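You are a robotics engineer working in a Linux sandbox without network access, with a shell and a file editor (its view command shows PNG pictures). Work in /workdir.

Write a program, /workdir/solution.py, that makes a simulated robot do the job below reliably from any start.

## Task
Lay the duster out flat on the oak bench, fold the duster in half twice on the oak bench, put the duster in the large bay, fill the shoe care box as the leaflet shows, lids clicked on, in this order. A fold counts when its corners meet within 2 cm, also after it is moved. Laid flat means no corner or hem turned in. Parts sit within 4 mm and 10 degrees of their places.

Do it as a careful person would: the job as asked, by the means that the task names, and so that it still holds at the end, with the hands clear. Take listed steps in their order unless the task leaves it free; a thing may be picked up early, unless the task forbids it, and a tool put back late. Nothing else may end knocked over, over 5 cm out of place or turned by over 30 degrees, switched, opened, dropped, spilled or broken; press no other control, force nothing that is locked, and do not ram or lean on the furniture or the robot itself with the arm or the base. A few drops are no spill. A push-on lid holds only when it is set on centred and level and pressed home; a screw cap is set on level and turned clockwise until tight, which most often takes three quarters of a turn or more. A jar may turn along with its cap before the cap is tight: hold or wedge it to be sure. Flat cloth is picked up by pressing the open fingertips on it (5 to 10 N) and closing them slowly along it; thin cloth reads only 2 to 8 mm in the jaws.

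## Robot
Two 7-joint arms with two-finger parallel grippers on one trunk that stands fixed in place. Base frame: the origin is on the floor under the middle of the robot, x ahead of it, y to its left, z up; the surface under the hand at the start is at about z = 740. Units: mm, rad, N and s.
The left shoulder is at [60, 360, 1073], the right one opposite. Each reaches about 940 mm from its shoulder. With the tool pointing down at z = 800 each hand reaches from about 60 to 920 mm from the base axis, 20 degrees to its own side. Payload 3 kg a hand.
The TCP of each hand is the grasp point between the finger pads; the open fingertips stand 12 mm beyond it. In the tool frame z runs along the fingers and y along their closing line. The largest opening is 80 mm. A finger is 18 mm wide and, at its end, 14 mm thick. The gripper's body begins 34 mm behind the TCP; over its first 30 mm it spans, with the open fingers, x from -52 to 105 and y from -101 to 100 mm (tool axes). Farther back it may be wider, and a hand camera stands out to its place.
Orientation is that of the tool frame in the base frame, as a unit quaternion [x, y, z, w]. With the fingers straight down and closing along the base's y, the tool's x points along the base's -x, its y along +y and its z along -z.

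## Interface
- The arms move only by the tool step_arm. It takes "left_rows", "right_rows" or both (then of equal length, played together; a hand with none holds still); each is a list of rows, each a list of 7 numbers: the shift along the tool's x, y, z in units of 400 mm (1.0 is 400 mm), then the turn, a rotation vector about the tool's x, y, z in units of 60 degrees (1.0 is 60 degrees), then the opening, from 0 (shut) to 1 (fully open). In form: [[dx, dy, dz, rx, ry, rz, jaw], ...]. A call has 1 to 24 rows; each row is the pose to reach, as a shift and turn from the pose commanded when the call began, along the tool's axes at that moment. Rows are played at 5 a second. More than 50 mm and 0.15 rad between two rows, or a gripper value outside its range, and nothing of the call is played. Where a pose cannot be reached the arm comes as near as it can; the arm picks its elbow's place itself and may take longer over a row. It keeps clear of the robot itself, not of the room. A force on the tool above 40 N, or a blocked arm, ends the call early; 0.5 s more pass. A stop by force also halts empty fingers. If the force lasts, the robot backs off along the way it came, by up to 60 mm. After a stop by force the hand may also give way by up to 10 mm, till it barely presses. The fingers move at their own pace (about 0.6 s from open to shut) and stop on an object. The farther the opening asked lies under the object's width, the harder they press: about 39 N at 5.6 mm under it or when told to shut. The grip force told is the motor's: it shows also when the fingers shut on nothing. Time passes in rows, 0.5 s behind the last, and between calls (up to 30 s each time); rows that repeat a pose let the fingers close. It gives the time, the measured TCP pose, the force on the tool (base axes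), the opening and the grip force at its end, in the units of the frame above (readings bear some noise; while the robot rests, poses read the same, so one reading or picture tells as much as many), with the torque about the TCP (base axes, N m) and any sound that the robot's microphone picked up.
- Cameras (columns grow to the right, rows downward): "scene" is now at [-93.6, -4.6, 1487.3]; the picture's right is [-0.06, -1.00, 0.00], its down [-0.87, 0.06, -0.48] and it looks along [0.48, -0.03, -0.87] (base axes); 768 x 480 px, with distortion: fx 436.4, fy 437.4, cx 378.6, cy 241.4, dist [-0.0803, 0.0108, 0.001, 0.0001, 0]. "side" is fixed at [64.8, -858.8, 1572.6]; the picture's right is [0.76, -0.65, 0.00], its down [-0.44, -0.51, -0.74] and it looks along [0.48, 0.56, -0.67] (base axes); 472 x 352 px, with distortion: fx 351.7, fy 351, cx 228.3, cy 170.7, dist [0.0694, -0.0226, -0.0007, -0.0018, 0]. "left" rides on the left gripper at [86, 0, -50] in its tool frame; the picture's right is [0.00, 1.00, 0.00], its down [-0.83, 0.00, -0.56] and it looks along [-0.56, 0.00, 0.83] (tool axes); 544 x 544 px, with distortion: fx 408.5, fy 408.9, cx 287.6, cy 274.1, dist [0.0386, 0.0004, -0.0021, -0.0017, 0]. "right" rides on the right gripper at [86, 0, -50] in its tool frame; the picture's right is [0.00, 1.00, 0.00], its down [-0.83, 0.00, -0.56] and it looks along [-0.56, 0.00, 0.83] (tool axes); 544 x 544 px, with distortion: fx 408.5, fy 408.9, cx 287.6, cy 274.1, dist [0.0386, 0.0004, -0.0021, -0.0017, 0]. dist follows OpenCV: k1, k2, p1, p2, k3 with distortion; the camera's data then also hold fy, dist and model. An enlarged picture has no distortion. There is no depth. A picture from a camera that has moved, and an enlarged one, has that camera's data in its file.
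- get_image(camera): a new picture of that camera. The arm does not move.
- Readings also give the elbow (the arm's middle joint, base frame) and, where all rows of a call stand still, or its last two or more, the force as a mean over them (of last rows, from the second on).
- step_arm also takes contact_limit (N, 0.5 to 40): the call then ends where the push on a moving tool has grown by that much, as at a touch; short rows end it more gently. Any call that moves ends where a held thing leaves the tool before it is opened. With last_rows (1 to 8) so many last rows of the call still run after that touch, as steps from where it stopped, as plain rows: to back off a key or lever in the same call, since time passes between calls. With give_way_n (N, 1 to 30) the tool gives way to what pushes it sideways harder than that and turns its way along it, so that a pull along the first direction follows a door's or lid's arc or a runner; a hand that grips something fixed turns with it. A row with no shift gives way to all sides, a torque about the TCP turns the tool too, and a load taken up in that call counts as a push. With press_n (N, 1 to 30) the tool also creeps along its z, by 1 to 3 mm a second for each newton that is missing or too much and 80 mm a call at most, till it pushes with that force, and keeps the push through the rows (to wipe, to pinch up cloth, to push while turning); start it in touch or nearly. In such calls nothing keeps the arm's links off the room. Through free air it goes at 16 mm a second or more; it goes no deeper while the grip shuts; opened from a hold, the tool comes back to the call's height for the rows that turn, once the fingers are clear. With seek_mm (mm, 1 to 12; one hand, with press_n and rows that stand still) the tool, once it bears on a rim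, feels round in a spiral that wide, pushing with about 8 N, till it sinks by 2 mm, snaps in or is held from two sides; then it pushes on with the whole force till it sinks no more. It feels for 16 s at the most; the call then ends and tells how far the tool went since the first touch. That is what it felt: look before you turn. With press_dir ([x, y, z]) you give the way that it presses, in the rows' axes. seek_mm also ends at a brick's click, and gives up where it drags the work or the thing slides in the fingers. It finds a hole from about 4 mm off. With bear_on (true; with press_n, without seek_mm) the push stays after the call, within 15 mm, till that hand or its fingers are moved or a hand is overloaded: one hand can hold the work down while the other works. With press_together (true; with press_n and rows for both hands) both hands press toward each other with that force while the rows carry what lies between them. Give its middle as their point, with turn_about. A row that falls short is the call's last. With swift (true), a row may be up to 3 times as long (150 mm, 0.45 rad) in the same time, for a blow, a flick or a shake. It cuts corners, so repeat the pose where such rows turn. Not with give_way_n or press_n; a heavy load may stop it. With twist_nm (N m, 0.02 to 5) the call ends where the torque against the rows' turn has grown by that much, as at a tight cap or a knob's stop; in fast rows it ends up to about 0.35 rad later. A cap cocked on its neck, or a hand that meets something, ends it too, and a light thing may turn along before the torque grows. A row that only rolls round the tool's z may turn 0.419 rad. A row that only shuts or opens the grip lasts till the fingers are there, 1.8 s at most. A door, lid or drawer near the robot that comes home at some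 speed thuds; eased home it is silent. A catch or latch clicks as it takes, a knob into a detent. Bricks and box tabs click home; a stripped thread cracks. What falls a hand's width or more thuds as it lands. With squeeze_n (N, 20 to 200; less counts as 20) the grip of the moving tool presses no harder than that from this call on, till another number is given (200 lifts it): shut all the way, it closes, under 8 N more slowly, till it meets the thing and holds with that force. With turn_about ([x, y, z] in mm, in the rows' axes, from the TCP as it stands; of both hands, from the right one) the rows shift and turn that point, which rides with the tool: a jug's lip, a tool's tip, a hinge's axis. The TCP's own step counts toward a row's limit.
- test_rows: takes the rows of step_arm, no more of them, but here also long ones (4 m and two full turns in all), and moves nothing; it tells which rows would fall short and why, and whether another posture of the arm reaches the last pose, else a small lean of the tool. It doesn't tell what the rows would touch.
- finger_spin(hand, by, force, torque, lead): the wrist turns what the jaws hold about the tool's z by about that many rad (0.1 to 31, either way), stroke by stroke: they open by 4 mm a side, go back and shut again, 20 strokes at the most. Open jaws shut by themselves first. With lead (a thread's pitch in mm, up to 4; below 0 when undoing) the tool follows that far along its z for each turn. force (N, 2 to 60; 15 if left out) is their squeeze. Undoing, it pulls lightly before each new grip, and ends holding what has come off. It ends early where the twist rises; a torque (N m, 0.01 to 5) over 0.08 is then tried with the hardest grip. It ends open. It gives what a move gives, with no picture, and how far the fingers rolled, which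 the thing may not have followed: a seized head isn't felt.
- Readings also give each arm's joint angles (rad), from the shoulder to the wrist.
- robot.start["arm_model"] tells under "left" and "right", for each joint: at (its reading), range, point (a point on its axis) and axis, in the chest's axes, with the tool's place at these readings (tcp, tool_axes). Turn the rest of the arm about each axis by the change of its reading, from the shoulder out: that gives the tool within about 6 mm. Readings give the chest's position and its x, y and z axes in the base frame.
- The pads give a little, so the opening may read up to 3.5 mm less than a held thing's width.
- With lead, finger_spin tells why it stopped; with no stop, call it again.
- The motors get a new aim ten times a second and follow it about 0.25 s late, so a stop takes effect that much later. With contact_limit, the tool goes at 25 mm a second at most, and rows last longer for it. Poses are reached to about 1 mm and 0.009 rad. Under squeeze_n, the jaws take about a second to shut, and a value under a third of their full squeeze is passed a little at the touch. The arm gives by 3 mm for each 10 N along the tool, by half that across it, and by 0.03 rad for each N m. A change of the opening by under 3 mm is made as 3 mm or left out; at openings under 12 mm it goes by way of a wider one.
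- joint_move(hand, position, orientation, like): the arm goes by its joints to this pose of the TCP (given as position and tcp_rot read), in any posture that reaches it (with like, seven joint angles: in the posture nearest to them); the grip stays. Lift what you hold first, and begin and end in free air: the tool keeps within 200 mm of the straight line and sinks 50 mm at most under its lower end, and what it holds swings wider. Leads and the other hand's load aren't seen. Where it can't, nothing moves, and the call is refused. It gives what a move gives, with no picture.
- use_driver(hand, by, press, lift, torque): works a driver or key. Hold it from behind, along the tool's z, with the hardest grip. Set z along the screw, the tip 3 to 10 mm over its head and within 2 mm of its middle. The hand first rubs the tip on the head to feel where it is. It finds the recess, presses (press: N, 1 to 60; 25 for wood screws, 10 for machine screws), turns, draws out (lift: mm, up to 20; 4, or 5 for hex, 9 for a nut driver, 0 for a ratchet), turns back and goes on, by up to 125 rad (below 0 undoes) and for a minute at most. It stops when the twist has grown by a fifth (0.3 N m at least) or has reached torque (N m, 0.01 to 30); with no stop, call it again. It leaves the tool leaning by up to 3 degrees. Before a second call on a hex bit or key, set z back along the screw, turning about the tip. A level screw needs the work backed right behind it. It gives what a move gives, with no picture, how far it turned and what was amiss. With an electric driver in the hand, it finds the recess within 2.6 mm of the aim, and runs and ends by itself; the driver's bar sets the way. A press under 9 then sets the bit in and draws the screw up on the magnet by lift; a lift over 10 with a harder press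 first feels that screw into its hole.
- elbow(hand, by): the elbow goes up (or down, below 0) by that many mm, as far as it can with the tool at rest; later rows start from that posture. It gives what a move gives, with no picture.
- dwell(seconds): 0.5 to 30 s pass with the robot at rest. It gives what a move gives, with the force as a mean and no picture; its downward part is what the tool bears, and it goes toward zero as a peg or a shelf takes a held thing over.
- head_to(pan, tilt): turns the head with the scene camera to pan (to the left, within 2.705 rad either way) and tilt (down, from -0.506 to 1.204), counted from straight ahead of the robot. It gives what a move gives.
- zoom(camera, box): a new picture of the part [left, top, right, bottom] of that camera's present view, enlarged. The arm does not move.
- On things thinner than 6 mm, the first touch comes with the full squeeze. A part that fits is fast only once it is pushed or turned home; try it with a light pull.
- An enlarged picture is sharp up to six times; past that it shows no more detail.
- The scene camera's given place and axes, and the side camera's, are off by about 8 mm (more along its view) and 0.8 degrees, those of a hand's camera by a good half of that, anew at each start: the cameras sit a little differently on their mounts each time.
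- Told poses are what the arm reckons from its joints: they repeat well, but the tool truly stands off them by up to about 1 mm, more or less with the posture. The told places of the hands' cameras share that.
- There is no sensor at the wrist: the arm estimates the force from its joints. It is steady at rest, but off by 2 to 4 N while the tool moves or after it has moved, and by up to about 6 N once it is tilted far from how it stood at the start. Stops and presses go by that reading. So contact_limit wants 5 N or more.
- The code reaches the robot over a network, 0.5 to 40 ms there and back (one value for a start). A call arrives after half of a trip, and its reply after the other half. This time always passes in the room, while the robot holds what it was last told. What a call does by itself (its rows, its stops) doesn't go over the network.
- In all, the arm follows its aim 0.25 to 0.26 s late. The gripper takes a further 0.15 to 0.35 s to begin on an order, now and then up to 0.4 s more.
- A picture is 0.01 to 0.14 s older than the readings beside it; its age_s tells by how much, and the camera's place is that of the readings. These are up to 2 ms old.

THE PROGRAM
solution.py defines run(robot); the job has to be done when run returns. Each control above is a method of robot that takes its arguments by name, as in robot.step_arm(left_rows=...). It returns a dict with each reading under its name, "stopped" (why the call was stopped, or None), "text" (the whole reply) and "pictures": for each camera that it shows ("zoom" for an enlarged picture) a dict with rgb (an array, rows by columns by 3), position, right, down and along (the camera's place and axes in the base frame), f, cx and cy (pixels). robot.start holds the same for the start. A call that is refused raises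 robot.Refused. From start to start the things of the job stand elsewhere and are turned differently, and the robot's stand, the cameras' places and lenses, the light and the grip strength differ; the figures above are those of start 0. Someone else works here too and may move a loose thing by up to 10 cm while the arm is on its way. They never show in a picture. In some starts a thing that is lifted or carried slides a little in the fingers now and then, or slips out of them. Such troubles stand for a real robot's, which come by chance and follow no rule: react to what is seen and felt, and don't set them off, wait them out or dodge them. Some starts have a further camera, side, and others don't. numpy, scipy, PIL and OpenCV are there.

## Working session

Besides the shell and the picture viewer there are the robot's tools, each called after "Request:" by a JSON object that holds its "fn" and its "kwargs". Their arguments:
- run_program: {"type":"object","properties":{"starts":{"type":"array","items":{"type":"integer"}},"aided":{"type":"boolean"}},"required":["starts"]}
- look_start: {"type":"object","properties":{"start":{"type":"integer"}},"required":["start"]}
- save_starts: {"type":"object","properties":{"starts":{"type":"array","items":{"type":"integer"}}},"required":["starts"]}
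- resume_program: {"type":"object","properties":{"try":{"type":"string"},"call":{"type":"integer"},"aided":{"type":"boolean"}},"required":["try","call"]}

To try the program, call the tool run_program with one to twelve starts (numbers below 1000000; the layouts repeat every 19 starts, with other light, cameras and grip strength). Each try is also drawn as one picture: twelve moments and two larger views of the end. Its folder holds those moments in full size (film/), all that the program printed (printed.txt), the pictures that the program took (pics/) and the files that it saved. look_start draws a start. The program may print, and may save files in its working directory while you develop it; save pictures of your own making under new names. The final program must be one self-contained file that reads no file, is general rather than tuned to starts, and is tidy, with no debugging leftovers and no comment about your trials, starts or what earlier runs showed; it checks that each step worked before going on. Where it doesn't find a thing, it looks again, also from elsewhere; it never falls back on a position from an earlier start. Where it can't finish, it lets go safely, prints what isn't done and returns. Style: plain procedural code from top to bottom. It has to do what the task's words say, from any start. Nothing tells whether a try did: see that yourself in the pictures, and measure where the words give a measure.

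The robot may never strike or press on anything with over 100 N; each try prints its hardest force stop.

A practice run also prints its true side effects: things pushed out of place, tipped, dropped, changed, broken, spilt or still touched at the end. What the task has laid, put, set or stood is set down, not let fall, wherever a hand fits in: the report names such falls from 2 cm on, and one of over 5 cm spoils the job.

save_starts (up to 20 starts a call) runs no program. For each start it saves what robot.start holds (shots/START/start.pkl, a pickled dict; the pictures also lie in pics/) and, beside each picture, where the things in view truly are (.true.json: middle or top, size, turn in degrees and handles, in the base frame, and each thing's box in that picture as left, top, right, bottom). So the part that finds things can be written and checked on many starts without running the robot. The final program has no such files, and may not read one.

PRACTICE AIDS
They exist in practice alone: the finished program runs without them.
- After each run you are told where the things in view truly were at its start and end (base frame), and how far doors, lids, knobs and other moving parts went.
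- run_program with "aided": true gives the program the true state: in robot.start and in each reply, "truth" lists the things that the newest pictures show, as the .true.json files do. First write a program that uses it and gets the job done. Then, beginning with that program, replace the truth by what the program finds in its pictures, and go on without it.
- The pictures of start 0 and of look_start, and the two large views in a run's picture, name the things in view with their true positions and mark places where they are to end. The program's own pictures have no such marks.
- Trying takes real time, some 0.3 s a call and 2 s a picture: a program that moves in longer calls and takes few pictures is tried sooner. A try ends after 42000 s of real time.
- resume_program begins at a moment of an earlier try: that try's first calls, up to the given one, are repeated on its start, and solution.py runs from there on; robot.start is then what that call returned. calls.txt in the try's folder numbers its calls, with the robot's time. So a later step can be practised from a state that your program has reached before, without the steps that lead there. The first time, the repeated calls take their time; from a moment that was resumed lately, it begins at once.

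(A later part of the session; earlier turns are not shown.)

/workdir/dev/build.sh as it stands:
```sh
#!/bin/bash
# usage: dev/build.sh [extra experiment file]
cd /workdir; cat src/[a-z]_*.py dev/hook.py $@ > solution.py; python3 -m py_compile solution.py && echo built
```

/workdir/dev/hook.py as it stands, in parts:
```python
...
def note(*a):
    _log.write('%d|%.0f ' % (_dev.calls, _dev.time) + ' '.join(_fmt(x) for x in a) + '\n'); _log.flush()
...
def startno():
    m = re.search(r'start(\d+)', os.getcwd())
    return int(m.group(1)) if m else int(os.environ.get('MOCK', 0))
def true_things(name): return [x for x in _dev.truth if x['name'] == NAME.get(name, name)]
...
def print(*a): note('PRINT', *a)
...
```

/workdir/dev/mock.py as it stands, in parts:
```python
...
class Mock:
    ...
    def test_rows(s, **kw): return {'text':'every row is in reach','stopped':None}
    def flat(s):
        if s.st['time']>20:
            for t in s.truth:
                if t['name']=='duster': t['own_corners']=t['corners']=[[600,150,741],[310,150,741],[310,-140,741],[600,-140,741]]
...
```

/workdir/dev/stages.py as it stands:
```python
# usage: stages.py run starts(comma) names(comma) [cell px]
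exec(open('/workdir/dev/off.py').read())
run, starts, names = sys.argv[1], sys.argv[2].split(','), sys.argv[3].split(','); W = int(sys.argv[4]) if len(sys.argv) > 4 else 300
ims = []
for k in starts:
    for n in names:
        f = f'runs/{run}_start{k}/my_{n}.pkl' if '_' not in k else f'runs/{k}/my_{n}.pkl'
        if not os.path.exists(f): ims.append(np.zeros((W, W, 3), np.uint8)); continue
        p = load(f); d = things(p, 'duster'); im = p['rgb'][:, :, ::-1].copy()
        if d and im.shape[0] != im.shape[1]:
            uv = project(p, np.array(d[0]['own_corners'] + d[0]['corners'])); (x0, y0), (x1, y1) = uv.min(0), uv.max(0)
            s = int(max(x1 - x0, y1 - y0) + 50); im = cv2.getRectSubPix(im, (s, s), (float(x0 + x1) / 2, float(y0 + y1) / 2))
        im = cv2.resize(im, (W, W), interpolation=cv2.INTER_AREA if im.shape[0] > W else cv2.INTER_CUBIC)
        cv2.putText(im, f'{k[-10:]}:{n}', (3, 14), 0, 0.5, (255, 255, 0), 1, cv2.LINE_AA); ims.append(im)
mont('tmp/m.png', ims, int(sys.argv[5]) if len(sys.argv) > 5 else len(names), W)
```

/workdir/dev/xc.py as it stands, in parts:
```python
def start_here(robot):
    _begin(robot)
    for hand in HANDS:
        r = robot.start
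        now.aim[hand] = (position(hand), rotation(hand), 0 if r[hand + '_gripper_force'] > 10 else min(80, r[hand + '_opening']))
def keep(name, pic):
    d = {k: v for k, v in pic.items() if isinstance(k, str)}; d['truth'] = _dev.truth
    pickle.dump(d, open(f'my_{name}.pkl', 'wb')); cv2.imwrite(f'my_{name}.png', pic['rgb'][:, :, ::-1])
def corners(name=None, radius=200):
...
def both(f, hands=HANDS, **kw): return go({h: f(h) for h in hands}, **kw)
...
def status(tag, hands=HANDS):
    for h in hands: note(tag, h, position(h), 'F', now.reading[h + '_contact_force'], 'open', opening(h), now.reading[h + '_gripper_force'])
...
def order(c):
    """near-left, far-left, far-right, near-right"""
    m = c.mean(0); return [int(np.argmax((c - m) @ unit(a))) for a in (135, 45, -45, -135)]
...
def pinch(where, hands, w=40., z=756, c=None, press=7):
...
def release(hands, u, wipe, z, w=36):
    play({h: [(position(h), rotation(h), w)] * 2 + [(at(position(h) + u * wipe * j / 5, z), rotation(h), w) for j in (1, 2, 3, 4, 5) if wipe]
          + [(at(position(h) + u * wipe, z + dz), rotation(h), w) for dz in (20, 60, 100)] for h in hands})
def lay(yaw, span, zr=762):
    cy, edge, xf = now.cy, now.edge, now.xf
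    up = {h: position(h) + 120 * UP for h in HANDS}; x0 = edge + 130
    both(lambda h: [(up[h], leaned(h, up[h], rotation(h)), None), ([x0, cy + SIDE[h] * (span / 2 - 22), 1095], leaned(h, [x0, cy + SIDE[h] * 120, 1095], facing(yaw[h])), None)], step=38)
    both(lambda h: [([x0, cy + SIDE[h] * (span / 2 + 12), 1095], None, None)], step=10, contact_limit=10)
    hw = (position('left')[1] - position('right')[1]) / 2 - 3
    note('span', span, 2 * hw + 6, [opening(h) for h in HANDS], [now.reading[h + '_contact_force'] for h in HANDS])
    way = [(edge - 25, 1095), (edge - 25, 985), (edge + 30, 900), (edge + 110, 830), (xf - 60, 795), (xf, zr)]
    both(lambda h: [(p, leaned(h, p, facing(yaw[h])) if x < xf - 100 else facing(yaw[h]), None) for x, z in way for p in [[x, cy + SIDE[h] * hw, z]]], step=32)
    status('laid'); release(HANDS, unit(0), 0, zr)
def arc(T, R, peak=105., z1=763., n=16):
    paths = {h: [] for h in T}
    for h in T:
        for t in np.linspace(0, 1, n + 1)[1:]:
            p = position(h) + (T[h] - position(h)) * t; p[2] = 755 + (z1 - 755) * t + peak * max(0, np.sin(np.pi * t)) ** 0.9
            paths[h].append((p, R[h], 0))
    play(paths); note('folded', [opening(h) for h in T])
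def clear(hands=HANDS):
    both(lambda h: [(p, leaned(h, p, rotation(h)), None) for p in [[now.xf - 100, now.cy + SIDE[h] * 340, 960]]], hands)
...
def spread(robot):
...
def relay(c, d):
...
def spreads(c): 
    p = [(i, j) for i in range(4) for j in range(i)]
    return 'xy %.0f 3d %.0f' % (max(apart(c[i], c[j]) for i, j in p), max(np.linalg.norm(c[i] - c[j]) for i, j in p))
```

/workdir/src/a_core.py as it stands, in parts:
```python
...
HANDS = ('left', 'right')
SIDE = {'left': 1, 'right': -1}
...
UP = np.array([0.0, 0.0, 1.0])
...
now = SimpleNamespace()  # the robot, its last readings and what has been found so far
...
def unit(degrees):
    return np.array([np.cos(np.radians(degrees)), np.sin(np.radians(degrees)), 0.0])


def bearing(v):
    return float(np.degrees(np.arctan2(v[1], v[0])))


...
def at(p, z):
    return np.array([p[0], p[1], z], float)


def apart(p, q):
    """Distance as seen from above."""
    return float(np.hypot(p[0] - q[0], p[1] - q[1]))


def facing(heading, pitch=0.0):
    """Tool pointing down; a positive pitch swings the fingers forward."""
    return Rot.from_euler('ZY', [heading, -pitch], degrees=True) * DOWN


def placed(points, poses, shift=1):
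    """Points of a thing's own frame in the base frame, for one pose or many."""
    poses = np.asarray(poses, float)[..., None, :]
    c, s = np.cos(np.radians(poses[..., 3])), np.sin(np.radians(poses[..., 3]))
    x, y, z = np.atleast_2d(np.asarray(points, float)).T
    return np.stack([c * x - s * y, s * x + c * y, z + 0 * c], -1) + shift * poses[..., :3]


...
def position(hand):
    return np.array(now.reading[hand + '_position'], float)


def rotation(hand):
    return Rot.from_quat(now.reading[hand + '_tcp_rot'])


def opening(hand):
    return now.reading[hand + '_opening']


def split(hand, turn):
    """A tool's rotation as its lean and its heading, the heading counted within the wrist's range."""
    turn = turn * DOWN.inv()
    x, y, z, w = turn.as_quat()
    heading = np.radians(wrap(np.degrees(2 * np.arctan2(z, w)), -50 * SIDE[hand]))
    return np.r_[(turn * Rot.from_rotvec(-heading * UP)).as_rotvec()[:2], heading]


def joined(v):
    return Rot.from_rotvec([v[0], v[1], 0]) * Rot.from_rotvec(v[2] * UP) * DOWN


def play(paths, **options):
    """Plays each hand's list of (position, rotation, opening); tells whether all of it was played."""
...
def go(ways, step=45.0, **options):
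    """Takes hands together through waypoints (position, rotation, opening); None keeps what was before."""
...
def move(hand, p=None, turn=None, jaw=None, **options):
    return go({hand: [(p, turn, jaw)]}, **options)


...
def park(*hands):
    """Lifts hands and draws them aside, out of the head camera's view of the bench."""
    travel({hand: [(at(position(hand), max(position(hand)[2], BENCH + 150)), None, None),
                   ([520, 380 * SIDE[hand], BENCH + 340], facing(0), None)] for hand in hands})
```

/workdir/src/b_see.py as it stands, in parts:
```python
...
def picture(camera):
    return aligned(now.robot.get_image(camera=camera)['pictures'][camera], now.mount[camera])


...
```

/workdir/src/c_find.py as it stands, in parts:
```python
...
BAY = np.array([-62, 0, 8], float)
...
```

View /workdir/tmp/m.png

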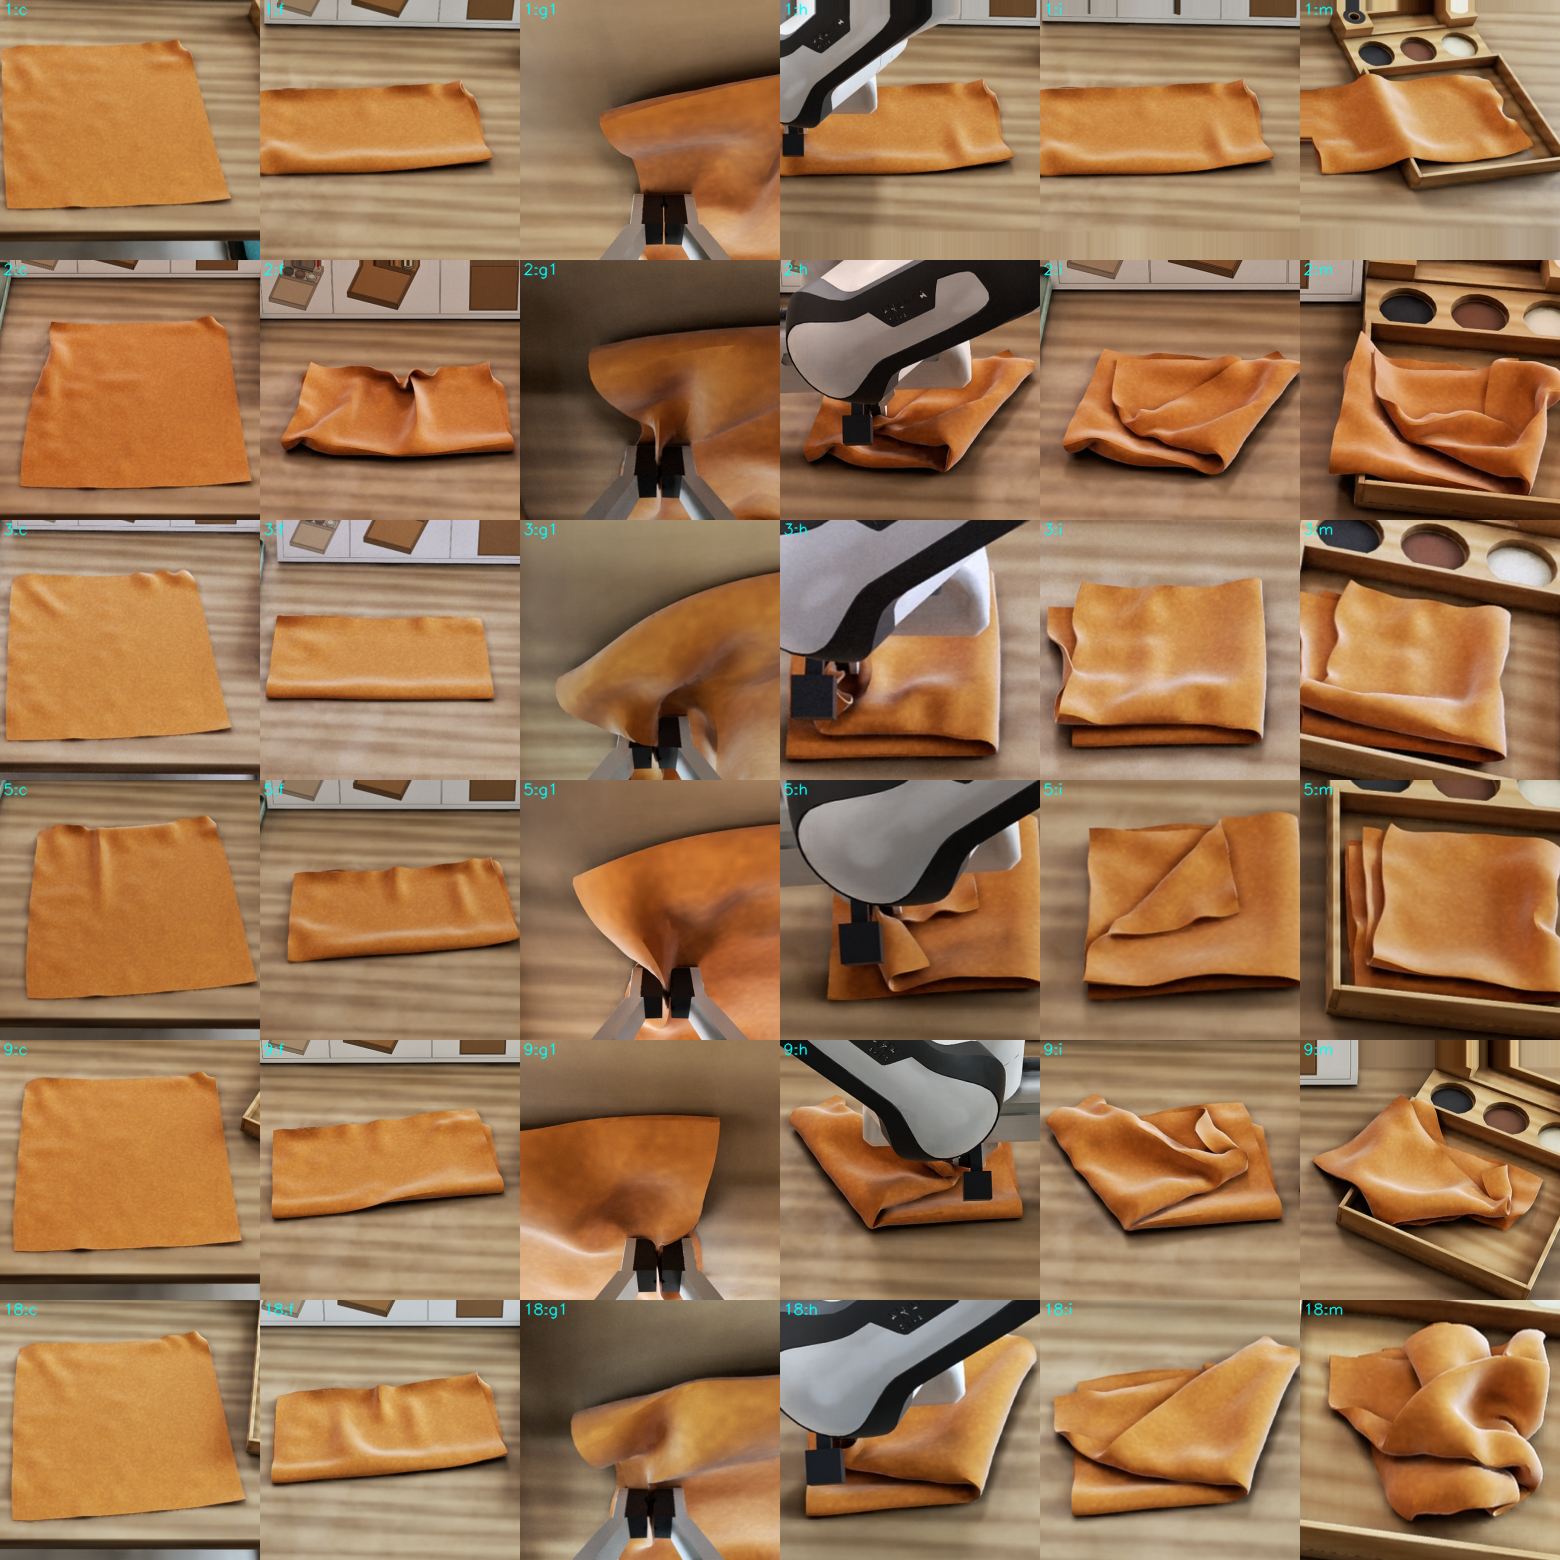

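```bash
cd /workdir
grep -h "pinch" runs/022_start{1,2,3,5,9,11,15,18}/log.txt | awk '{print $2,$(NF-1)}' | tr '\n' ' '; echo
cat >> dev/xc.py <<'E'
def trial(ways):
    rows = {}
    for h, way in ways.items():
        back = rotation(h).inv(); rows[h + '_rows'] = []
        p0, v0 = position(h), split(h, rotation(h))
        for p, turn in way:
            p, v = np.array(p, float), split(h, turn)
            for t in (1 / 3, 2 / 3, 1):
                rows[h + '_rows'].append([*(back.apply(p0 + (p - p0) * t - position(h)) / 400).tolist(), *((back * joined(v0 + (v - v0) * t)).as_rotvec() / np.radians(60)).tolist(), 0.5])
            p0, v0 = p, v
    return now.robot.test_rows(**rows)['text']
def pair(c, phi, half, z, lean=0):
    return {h: (at(c, z) + SIDE[h] * half * unit(phi), facing(phi + 90 + 90 * SIDE[h], lean)) for h in HANDS}
def zipped(*poses): return {h: [p[h] for p in poses] for h in HANDS}
def code(t): return '.' if 'every row is in reach' in t else 'M' if 'other arm' in t else 'r'
E
cat > dev/x4.py <<'E'
def main(robot):
    start_here(robot); park(*HANDS); seen = set()
    go({h: [(p, R, 40)] for h, (p, R) in pair([500, 0], 90, 200, 960).items()})
    for half in (60, 135):
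        for x in (380, 480, 580):
            for lean in (0, 10, 20):
                line = []
                for y in (-150, -75, 0, 75):
                    s = ''
                    for phi in (0, 30, 60, 90, 120, 150, 180):
                        t = trial(zipped(pair([x, y], phi, 160, 920, lean), pair([x, y], phi, half, 920, lean), pair([x, y], phi, half, 756, lean)))
                        s += code(t); k = re.sub(r'[\d.]+', '', t)[:90]
                        if k not in seen: seen.add(k); note('T', half, x, y, phi, lean, t[:300].replace('\n', ' / '))
                    line.append(s)
                note('half', half, 'x', x, 'lean', lean, *line)
    for edge in (250, 300):
        for yaw, half in ((45, 120), (90, 115), (90, 85)):
            for out in (0, 10):
                line = []
                for cy in (-130, -60, 0, 50):
                    s = ''
                    for x1 in (330, 380, 430):
                        way = [(edge + 130, 1095), (edge - 25, 1095), (edge - 25, 985), (edge + 30, 900), (edge + 110, 830), (edge + 305, 762)]
                        s += code(trial({h: [([x, cy + SIDE[h] * half, z], Rot.from_euler('xy', [-SIDE[h] * out, np.degrees(np.arcsin(np.clip((x1 - x) / 210, 0, 0.65)))], degrees=True) * facing(-SIDE[h] * yaw)) for x, z in way] for h in HANDS}))
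                    line.append(s)
                note('edge', edge, 'yaw', yaw, 'half', half, 'out', out, *line)
E
dev/build.sh dev/xc.py dev/x4.py && python3 dev/mock.py 0 && tail -2 /tmp/mockrun/log.txt; python3 -c "
from scipy.spatial.transform import Rotation as R
print(R.from_euler('xy',[-10,30],degrees=True).apply([0,0,-1]))"
```

```text
pinch0 1.8 pinch0 2.2 pinch0 1.8 pinch0 1.8 pinch0 2.4 pinch0 2.2 pinch0 1.0 pinch0 4.4 pinch0 1.8 pinch0 1.9 pinch0 2.1 pinch0 2.2 pinch0 2.2 pinch0 2.4 pinch0 2.4 pinch0 2.2 pinch0 1.9 pinch0 2.5 pinch0 1.9 pinch0 2.1 pinch0 2.4 pinch0 3.8 pinch0 3.3 pinch0 3.8 pinch0 1.7 pinch0 2.2 pinch0 2.2 pinch0 2.0 pinch0 2.3 pinch0 2.5 pinch0 4.2 pinch0 3.2 pinch0 1.8 pinch0 2.0 pinch0 1.8 pinch0 9.0 pinch0 2.2 pinch0 2.2 pinch0 2.5 pinch0 5.5 pinch0 1.8 pinch0 0.00 pinch1 0.00 pinch2 2.4 pinch0 2.4 pinch0 2.4 pinch0 2.4 pinch0 2.4 pinch0 3.0 pinch0 3.6 pinch0 1.9 pinch0 2.1 pinch0 1.9 pinch0 2.5 pinch0 2.7 pinch0 2.1 pinch0 2.3 pinch0 4.2 pinch0 1.8 pinch0 2.3 pinch0 1.8 pinch0 2.5 pinch0 2.3 pinch0 2.3 pinch0 3.2 pinch0 6.1 
built
0 ok 4.8
650|5 edge 300 yaw 90 half 85 out 10 ... ... ... ...
650|5 END real 0.65
[-0.49240388 -0.17364818 -0.85286853]
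```

Request:
{"fn": "run_program", "kwargs": {"starts": [0], "aided": true}}

```text
start 0: the program ran to its end; ended at 10 s after 650 calls; force stops 0; side effects: none; picture: runs/023_start0/film.png
truly, at the start (base frame, mm): duster middle [439.0, -38.0, 758.0], its own corners [[504.0, -127.0, 757.0], [449.0, -74.0, 741.0], [364.0, -21.0, 741.0], [402.0, -136.0, 746.0]], 27% lying open; oak bench top [645.0, -62.0, 740.0], turned -90.0 degrees; large bay top [488.0, -406.0, 748.0], turned -96.0 degrees; shoe care box middle [550.0, -412.0, 758.0], turned -96.0 degrees; polish tin middle [471.0, 247.0, 755.0], turned -94.0 degrees; polish tin middle [482.0, 397.0, 755.0], turned -94.0 degrees; polish tin middle [476.0, 322.0, 755.0], turned -94.0 degrees; polish dauber middle [692.0, 326.0, 790.0], turned -94.0 degrees; polish dauber middle [697.0, 386.0, 790.0], turned -94.0 degrees; shining brush middle [631.0, 270.0, 763.0], turned -94.0 degrees; polish lid middle [561.0, 316.0, 750.0], turned -94.0 degrees; polish lid middle [555.0, 241.0, 750.0], turned -94.0 degrees; polish lid middle [567.0, 390.0, 750.0], turned -94.0 degrees; polish tray middle [576.0, 315.0, 756.0], turned -94.0 degrees; shoe care leaflet middle [775.0, -62.0, 873.0], turned -90.0 degrees
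truly, at the end (base frame, mm): duster middle [439.0, -38.0, 758.0], its own corners [[504.0, -127.0, 757.0], [449.0, -74.0, 741.0], [364.0, -21.0, 741.0], [402.0, -136.0, 746.0]], 27% lying open; oak bench top [645.0, -62.0, 740.0], turned -90.0 degrees; large bay top [488.0, -406.0, 748.0], turned -96.0 degrees; shoe care box middle [550.0, -412.0, 758.0], turned -96.0 degrees; polish tin middle [471.0, 247.0, 755.0], turned -94.0 degrees; polish tin middle [482.0, 397.0, 755.0], turned -94.0 degrees; polish tin middle [476.0, 322.0, 755.0], turned -94.0 degrees; polish dauber middle [692.0, 326.0, 790.0], turned -94.0 degrees; polish dauber middle [697.0, 386.0, 790.0], turned -94.0 degrees; shining brush middle [631.0, 270.0, 763.0], turned -94.0 degrees; polish lid middle [561.0, 316.0, 750.0], turned -94.0 degrees; polish lid middle [555.0, 241.0, 750.0], turned -94.0 degrees; polish lid middle [567.0, 390.0, 750.0], turned -94.0 degrees; polish tray middle [576.0, 315.0, 756.0], turned -94.0 degrees; shoe care leaflet middle [775.0, -62.0, 873.0], turned -90.0 degrees
```

```bash
cd /workdir && cut -d' ' -f2- runs/023_start0/log.txt | cut -c1-330
```

```text
T 60 380 -150 0 0 every row is in reach
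T 60 380 -150 30 0 left hand would fall short: row 6 (row 6: the arm would meet the other arm; short by 12.0 mm and 0.0 rad; another posture of the arm reaches the last pose) / right hand would fall short: row 3, 6 (row 3: joint 2, 4 at its end (1 is at the shoulder); short by 27.0 mm and 0.105 rad; another posture of t
half 60 x 380 lean 0 .MM.MMM ....M.M M....MM M....MM
T 60 380 -150 0 10 right hand would fall short: row 3 (row 3: joint 2, 4 at its end (1 is at the shoulder); short by 13.0 mm and 0.07 rad; another posture of the arm reaches the last pose)
T 60 380 -150 30 10 right hand would fall short: row 3, 4 (row 3: joint 2, 4 at its end (1 is at the shoulder); short by 60.0 mm and 0.244 rad; another posture of the arm reaches the last pose)
T 60 380 -150 60 10 right hand would fall short: row 3, 4 (row 3: joint 4 at its end (1 is at the shoulder); short by 25.0 mm and 0.07 rad; another posture of the arm reaches the last pose)
T 60 380 -75 60 10 right hand would fall short: row 3 (row 3: joint 4 at its end (1 is at the shoulder); short by 6.0 mm and 0.017 rad; another posture of the arm reaches the last pose)
T 60 380 0 150 10 left hand would fall short: row 6, 7 (row 6: the arm would meet the other arm; short by 7.0 mm and 0.0 rad; another posture of the arm reaches the last pose)
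T 60 380 75 120 10 left hand would fall short: row 3, 6 (row 3: joint 4 at its end (1 is at the shoulder); short by 7.0 mm and 0.017 rad; another posture of the arm reaches the last pose)
T 60 380 75 150 10 left hand would fall short: row 3 (row 3: joint 2, 4 at its end (1 is at the shoulder); short by 20.0 mm and 0.087 rad; another posture of the arm reaches the last pose)
half 60 x 380 lean 10 rrrMMMM .rr...M .....MM ....rr.
T 60 380 -150 30 20 right hand would fall short: row 3, 4, 5 (row 3: joint 4 at its end (1 is at the shoulder); short by 86.0 mm and 0.367 rad; another posture of the arm reaches the last pose)
half 60 x 380 lean 20 rrr.... .rr.... ....... ....rr.
T 60 480 -150 180 0 right hand would fall short: row 6 (row 6: the arm would meet the other arm; short by 24.0 mm and 0.0 rad; another posture of the arm reaches the last pose)
half 60 x 480 lean 0 M...MMM M.....M M....MM .....MM
half 60 x 480 lean 10 .M..MMM ......M .....MM ......M
T 60 480 -150 0 20 left hand would fall short: row 3 (row 3: the arm is stretched; short by 24.0 mm and 0.105 rad; no clear posture reaches the last pose from here; it does with the tool turned by [-0.175, -0.192, 0.07] rad about the base axes)
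half 60 x 480 lean 20 rr..... ....... ....... .......
T 60 580 -150 0 0 left hand would fall short: row 3, 4, 5 (row 3: the arm is stretched; short by 48.0 mm and 0.175 rad; another posture of the arm reaches the last pose) / right hand would fall short: row 5 (row 5: the arm would meet the other arm; short by 13.0 mm and 0.0 rad; another posture of the arm reaches the la
T 60 580 75 30 0 right hand would fall short: row 6, 7, 8 (row 6: the arm would meet the other arm; short by 8.0 mm and 0.0 rad; another posture of the arm reaches the last pose)
half 60 x 580 lean 0 M...MMM M...MMM M...M.M .M...MM
T 60 580 -150 0 10 left hand would fall short: row 3, 4, 5, 6, 7, 8, 9 (row 3: the arm is stretched; short by 75.0 mm and 0.279 rad; no clear posture reaches the last pose from here; it does with the tool turned by [-0.367, -0.367, 0.07] rad about the base axes) / right hand would fall short: row 6, 7 (row 6: the arm wo
T 60 580 -75 0 10 left hand would fall short: row 3, 4 (row 3: the arm is stretched; short by 33.0 mm and 0.14 rad; another posture of the arm reaches the last pose)
T 60 580 75 180 10 right hand would fall short: row 3, 4, 7 (row 3: the arm is stretched; short by 35.0 mm and 0.157 rad; another posture of the arm reaches the last pose)
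half 60 x 580 lean 10 M...MMM r.....M M....MM M....Mr
T 60 580 -150 30 20 left hand would fall short: row 3 (row 3: the arm is stretched; short by 16.0 mm and 0.052 rad; another posture of the arm reaches the last pose)
T 60 580 -75 180 20 right hand would fall short: row 3 (row 3: the arm is stretched; short by 5.0 mm and 0.017 rad; another posture of the arm reaches the last pose)
T 60 580 0 180 20 right hand would fall short: row 3, 4 (row 3: the arm is stretched; short by 28.0 mm and 0.14 rad; another posture of the arm reaches the last pose)
half 60 x 580 lean 20 rr....M r.....r r.....r ......r
T 135 380 -150 30 0 right hand would fall short: row 3, 4, 5, 7, 8, 9 (row 3: joint 2, 4 at its end (1 is at the shoulder); short by 27.0 mm and 0.105 rad; another posture of the arm reaches the last pose)
half 135 x 380 lean 0 .r..... ....... ....... .......
T 135 380 -150 30 10 right hand would fall short: row 3, 4, 5, 6, 7, 8, 9 (row 3: joint 2, 4 at its end (1 is at the shoulder); short by 60.0 mm and 0.244 rad; another posture of the arm reaches the last pose)
T 135 380 -150 60 10 right hand would fall short: row 3, 4, 5, 6, 7, 8, 9 (row 3: joint 4 at its end (1 is at the shoulder); short by 25.0 mm and 0.07 rad; another posture of the arm reaches the last pose)
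T 135 380 75 120 10 left hand would fall short: row 3 (row 3: joint 4 at its end (1 is at the shoulder); short by 7.0 mm and 0.017 rad; another posture of the arm reaches the last pose)
T 135 380 75 150 10 left hand would fall short: row 3, 4 (row 3: joint 2, 4 at its end (1 is at the shoulder); short by 20.0 mm and 0.087 rad; another posture of the arm reaches the last pose)
half 135 x 380 lean 10 rrr.... .rr.... ....... ....rr.
T 135 380 -75 30 20 right hand would fall short: row 3, 4, 5, 6, 7, 8 (row 3: joint 4 at its end (1 is at the shoulder); short by 57.0 mm and 0.227 rad; another posture of the arm reaches the last pose)
T 135 380 -75 60 20 right hand would fall short: row 3, 4, 5, 6, 7 (row 3: joint 4 at its end (1 is at the shoulder); short by 28.0 mm and 0.087 rad; another posture of the arm reaches the last pose)
T 135 380 75 120 20 left hand would fall short: row 3, 4, 5, 6, 7 (row 3: joint 4 at its end (1 is at the shoulder); short by 30.0 mm and 0.087 rad; another posture of the arm reaches the last pose)
T 135 380 75 150 20 left hand would fall short: row 3, 4, 5, 6, 7, 8 (row 3: joint 4 at its end (1 is at the shoulder); short by 58.0 mm and 0.244 rad; another posture of the arm reaches the last pose)
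half 135 x 380 lean 20 rrr.... .rr.... ....... ....rr.
half 135 x 480 lean 0 ....... ....... ....... .......
half 135 x 480 lean 10 ....... ....... ....... .......
half 135 x 480 lean 20 rr..... ....... ....... .......
half 135 x 580 lean 0 r.....M ......M ....... ......r
T 135 580 75 180 10 right hand would fall short: row 3, 4, 5, 6, 7, 8, 9 (row 3: the arm is stretched; short by 35.0 mm and 0.157 rad; no clear posture reaches the last pose from here; it does with the tool turned by [0.367, -0.367, -0.07] rad about the base axes)
half 135 x 580 lean 10 r...... r...... ....... ......r
T 135 580 -150 30 20 left hand would fall short: row 3, 4, 5, 6, 8, 9 (row 3: the arm is stretched; short by 16.0 mm and 0.052 rad; no clear posture reaches the last pose from here; it does with the tool turned by [-0.122, -0.489, 0.122] rad about the base axes)
half 135 x 580 lean 20 rr....M r.....r r.....r ......r
edge 250 yaw 45 half 120 out 0 ... ... ... ...
edge 250 yaw 45 half 120 out 10 ... ... ... ...
edge 250 yaw 90 half 115 out 0 ... ... ... ...
edge 250 yaw 90 half 115 out 10 ... ... ... ...
edge 250 yaw 90 half 85 out 0 ... ... ... ...
edge 250 yaw 90 half 85 out 10 ... ... ... ...
edge 300 yaw 45 half 120 out 0 ... ... ... ...
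edge 300 yaw 45 half 120 out 10 ... ... ... ...
edge 300 yaw 90 half 115 out 0 ... ... ... ...
edge 300 yaw 90 half 115 out 10 ... ... ... ...
edge 300 yaw 90 half 85 out 0 ... ... ... ...
edge 300 yaw 90 half 85 out 10 ... ... ... ...
END real 518.0
```

```bash
cd /workdir
python3 - <<'E'
s=open('dev/xc.py').read()
a=s.index('def lay(yaw'); b=s.index('def arc(')
s=s[:a]+'''def back(p, turn): return Rot.from_rotvec([0, np.arcsin(np.clip((380 - p[0]) / 210, 0, 0.65)), 0]) * turn
def lay(yaw, span, zr=762):
    cy, edge, xf = now.cy, now.edge, now.xf
    up = {h: position(h) + 120 * UP for h in HANDS}; x0 = edge + 130
    both(lambda h: [(up[h], None, None), ([x0, cy + SIDE[h] * (span / 2 - 35), 1095], facing(yaw[h]), None), ([x0, cy + SIDE[h] * (span / 2 - 20), 1095], None, None)], step=38)
    both(lambda h: [([x0, cy + SIDE[h] * (span / 2 + 18), 1095], None, None)], step=10, contact_limit=7)
    hw = (position('left')[1] - position('right')[1]) / 2 - 3
    note('span', span, 2 * hw + 6, [opening(h) for h in HANDS], [now.reading[h + '_contact_force'] for h in HANDS])
    way = [(edge - 25, 1095), (edge - 25, 985), (edge + 30, 900), (edge + 110, 830), (xf - 60, 795), (xf, zr)]
    both(lambda h: [(p, back(p, facing(yaw[h])), None) for x, z in way for p in [[x, cy + SIDE[h] * hw, z]]], step=32)
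    status('laid'); release(HANDS, unit(0), 0, zr)
'''+s[b:]
s+='''def push_pinch(hand, p, R, u, w, z, n=6, lead=1, press=7):
    """closes with the inner finger (on the side of u) standing still"""
    go({hand: [(at(p, 815), R, w), (at(p, z), R, w)]})
    q = position(hand)
    play({hand: [(q, R, w)] * 3 + [(q + u * w / 2 * np.clip((j - lead) / n, 0, 1), R, w * max(0, 1 - j / n)) for j in range(1, n + lead + 1)]}, press_n=press, squeeze_n=60)
    status('pushpinch', [hand])
DRAPE = [(215, 902), (178, 874), (135, 850), (80, 815), (30, 782), (0, 764)]
def drape(end, phi, v, lean):
    half = apart(position('left'), position('right')) / 2
    up = {h: (at(position(h), 925), rotation(h)) for h in HANDS}; mid = (position('left') + position('right')) / 2
    phi0 = bearing(position('left') - position('right'))
    poses = [up] + [pair(mid + (end - DRAPE[0][0] * v - mid) * t, phi0 + (phi - phi0) * t, half, 925, lean * t) for t in ((.25, .5, .75, 1) if abs(phi - phi0) > 20 else (1,))]
    go({h: [(*p[h], None) for p in poses] for h in HANDS}, step=35)
    yield
    go({h: [(*pair(end - d * v, phi, half, z, lean)[h], None) for d, z in DRAPE] for h in HANDS}, step=22)
    status('draped'); release(HANDS, v, 0, 764, 30)
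    yield
'''
open('dev/xc.py','w').write(s)
E
cat > dev/x5.py <<'E'
STARTS = [0, 1, 2, 3, 6, 9, 11, 12, 15]
def main(robot):
    V = STARTS.index(startno()); w1 = (36, 44, 52)[V // 3]; w2 = (44, 60, 76)[V % 3]; lean2 = (0, 8, 8)[V // 3]; press = (7, 5, 10)[V // 3]
    note('VARIANT', w1, w2, lean2, press)
    c = relay(spread(robot), 14); k = order(c); cy = now.cy
    M = {'left': (c[k[0]] + c[k[1]]) / 2, 'right': (c[k[2]] + c[k[3]]) / 2}; mid = c.mean(0)
    P = pair(mid, bearing(M['left'] - M['right']), apart(*M.values()) / 2 - 13, 880)
    both(lambda h: [(*P[h], w1)]); pinch(lambda c, h, e: P[h], HANDS, c=c, w=w1); keep('d1', picture('left'))
    phi = 180 if cy < 0 else 0; v = unit(phi + 90); xs = now.edge + 185
    steps = drape(at([xs, cy], 0) + 90 * v, phi, v, 6); next(steps); corners('e', 230); next(steps)
    both(lambda h: [(at(position(h), 930), None, None), (*pair([xs, cy], 90, 200, 960)[h], None)]); clear(); now.focus = [xs, cy, 740]; c = corners('f', 200)
    note('ERR1', c[k[0]] - c[k[1]], c[k[3]] - c[k[2]])
    q = np.array(true_things('duster')[0]['corners']); k2 = order(q)
    M = {'left': (q[k2[0]] + q[k2[1]]) / 2, 'right': (q[k2[2]] + q[k2[3]]) / 2}
    along = flat(q[k2[1]] + q[k2[2]] - q[k2[0]] - q[k2[3]]); mid = c.mean(0); s = unit(bearing(along) + 90)
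    lo, hi = sorted([(M[h] - mid) @ s for h in HANDS]); note('width', hi - lo)
    P = pair(mid + s * (lo + hi) / 2, bearing(s), (hi - lo) / 2 - 12, 880, lean2)
    both(lambda h: [(*P[h], w2)]); pinch(lambda c, h, e: P[h], HANDS, c=c, w=w2, z=759, press=press)
    corners('g', 200); keep('g1', picture('left')); keep('g2', picture('right'))
    steps = drape(at([xs - 90, cy - 10], 0), 90, unit(180), max(lean2, 5)); next(steps); corners('h', 200); keep('h1', picture('left')); next(steps)
    clear(); c = corners('i', 160); note('ERR2', c - c[np.argmin(c[:, 2])], spreads(c))
    q = np.array(true_things('duster')[0]['corners']); k = order(q)
    m = (q[k[0]] + q[k[3]]) / 2; u = unit(bearing(q[k[0]] - q[k[3]]) - 90); hand = 'right'; R = facing(bearing(u) + 90)
    bay = placed(BAY, now.box)[0]; v = unit(now.box[3] - 90); R2 = facing(now.box[3] + 180)
    R = facing(bearing(u) - 90); R2 = facing(now.box[3]); w = (40, 50, 60)[V % 3]; inset = w / 2 - 8
    move(hand, at(m, 880), R); push_pinch(hand, m + inset * u, R, u, w, 763)
    corners('j', 160); keep('j1', picture(hand)); end = bay + (75 - 0.5 * (w - 8) - 5) * v
    go({hand: [(position(hand) + 155 * UP - 20 * u, None, None)]}, step=25); corners('k', 160)
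    go({hand: [(at(end - 150 * v, 915), R2, None), (at(end - 100 * v, 890), None, None), (at(end - 55 * v, 850), None, None), (at(end - 20 * v, 805), None, None), (at(end, 769), None, None)]}, step=25)
    status('set', [hand]); release([hand], v, 0, 769, 30); now.focus = bay
    go({hand: [(at(bay, 930), None, 80)]}); keep('m1', picture(hand)); park(hand); c = corners('m', 160)
    note('END', w, spreads(c), c - c[np.argmin(c[:, 2])], placed(np.array(true_things('duster')[0]['corners']) - bay, [0, 0, 0, -now.box[3]]).astype(int))
E
dev/build.sh dev/xc.py dev/x5.py && for k in 0 2 15; do python3 dev/mock.py $k 2>&1 | tail -3; tail -2 /tmp/mockrun/log.txt | cut -c1-200; done
```

```text
built
0 ok 99.7
67|100 END 40 xy 410 3d 410 [[0,0,0],[-290,0,0],[-290,-290,0],[0,-290,0]] [[52,564,-7],[-235,533,-7],[-205,245,-7],[83,275,-7]]
67|100 END real 0.28
2 ok 100.5
67|100 END 60 xy 410 3d 410 [[0,0,0],[-290,0,0],[-290,-290,0],[0,-290,0]] [[-74,402,-7],[-361,362,-7],[-321,75,-7],[-34,115,-7]]
67|100 END real 0.27
15 ok 99.9
67|100 END 60 xy 410 3d 410 [[0,0,0],[-290,0,0],[-290,-290,0],[0,-290,0]] [[-156,369,-7],[-425,260,-7],[-316,-8,-7],[-47,100,-7]]
67|100 END real 0.24
```

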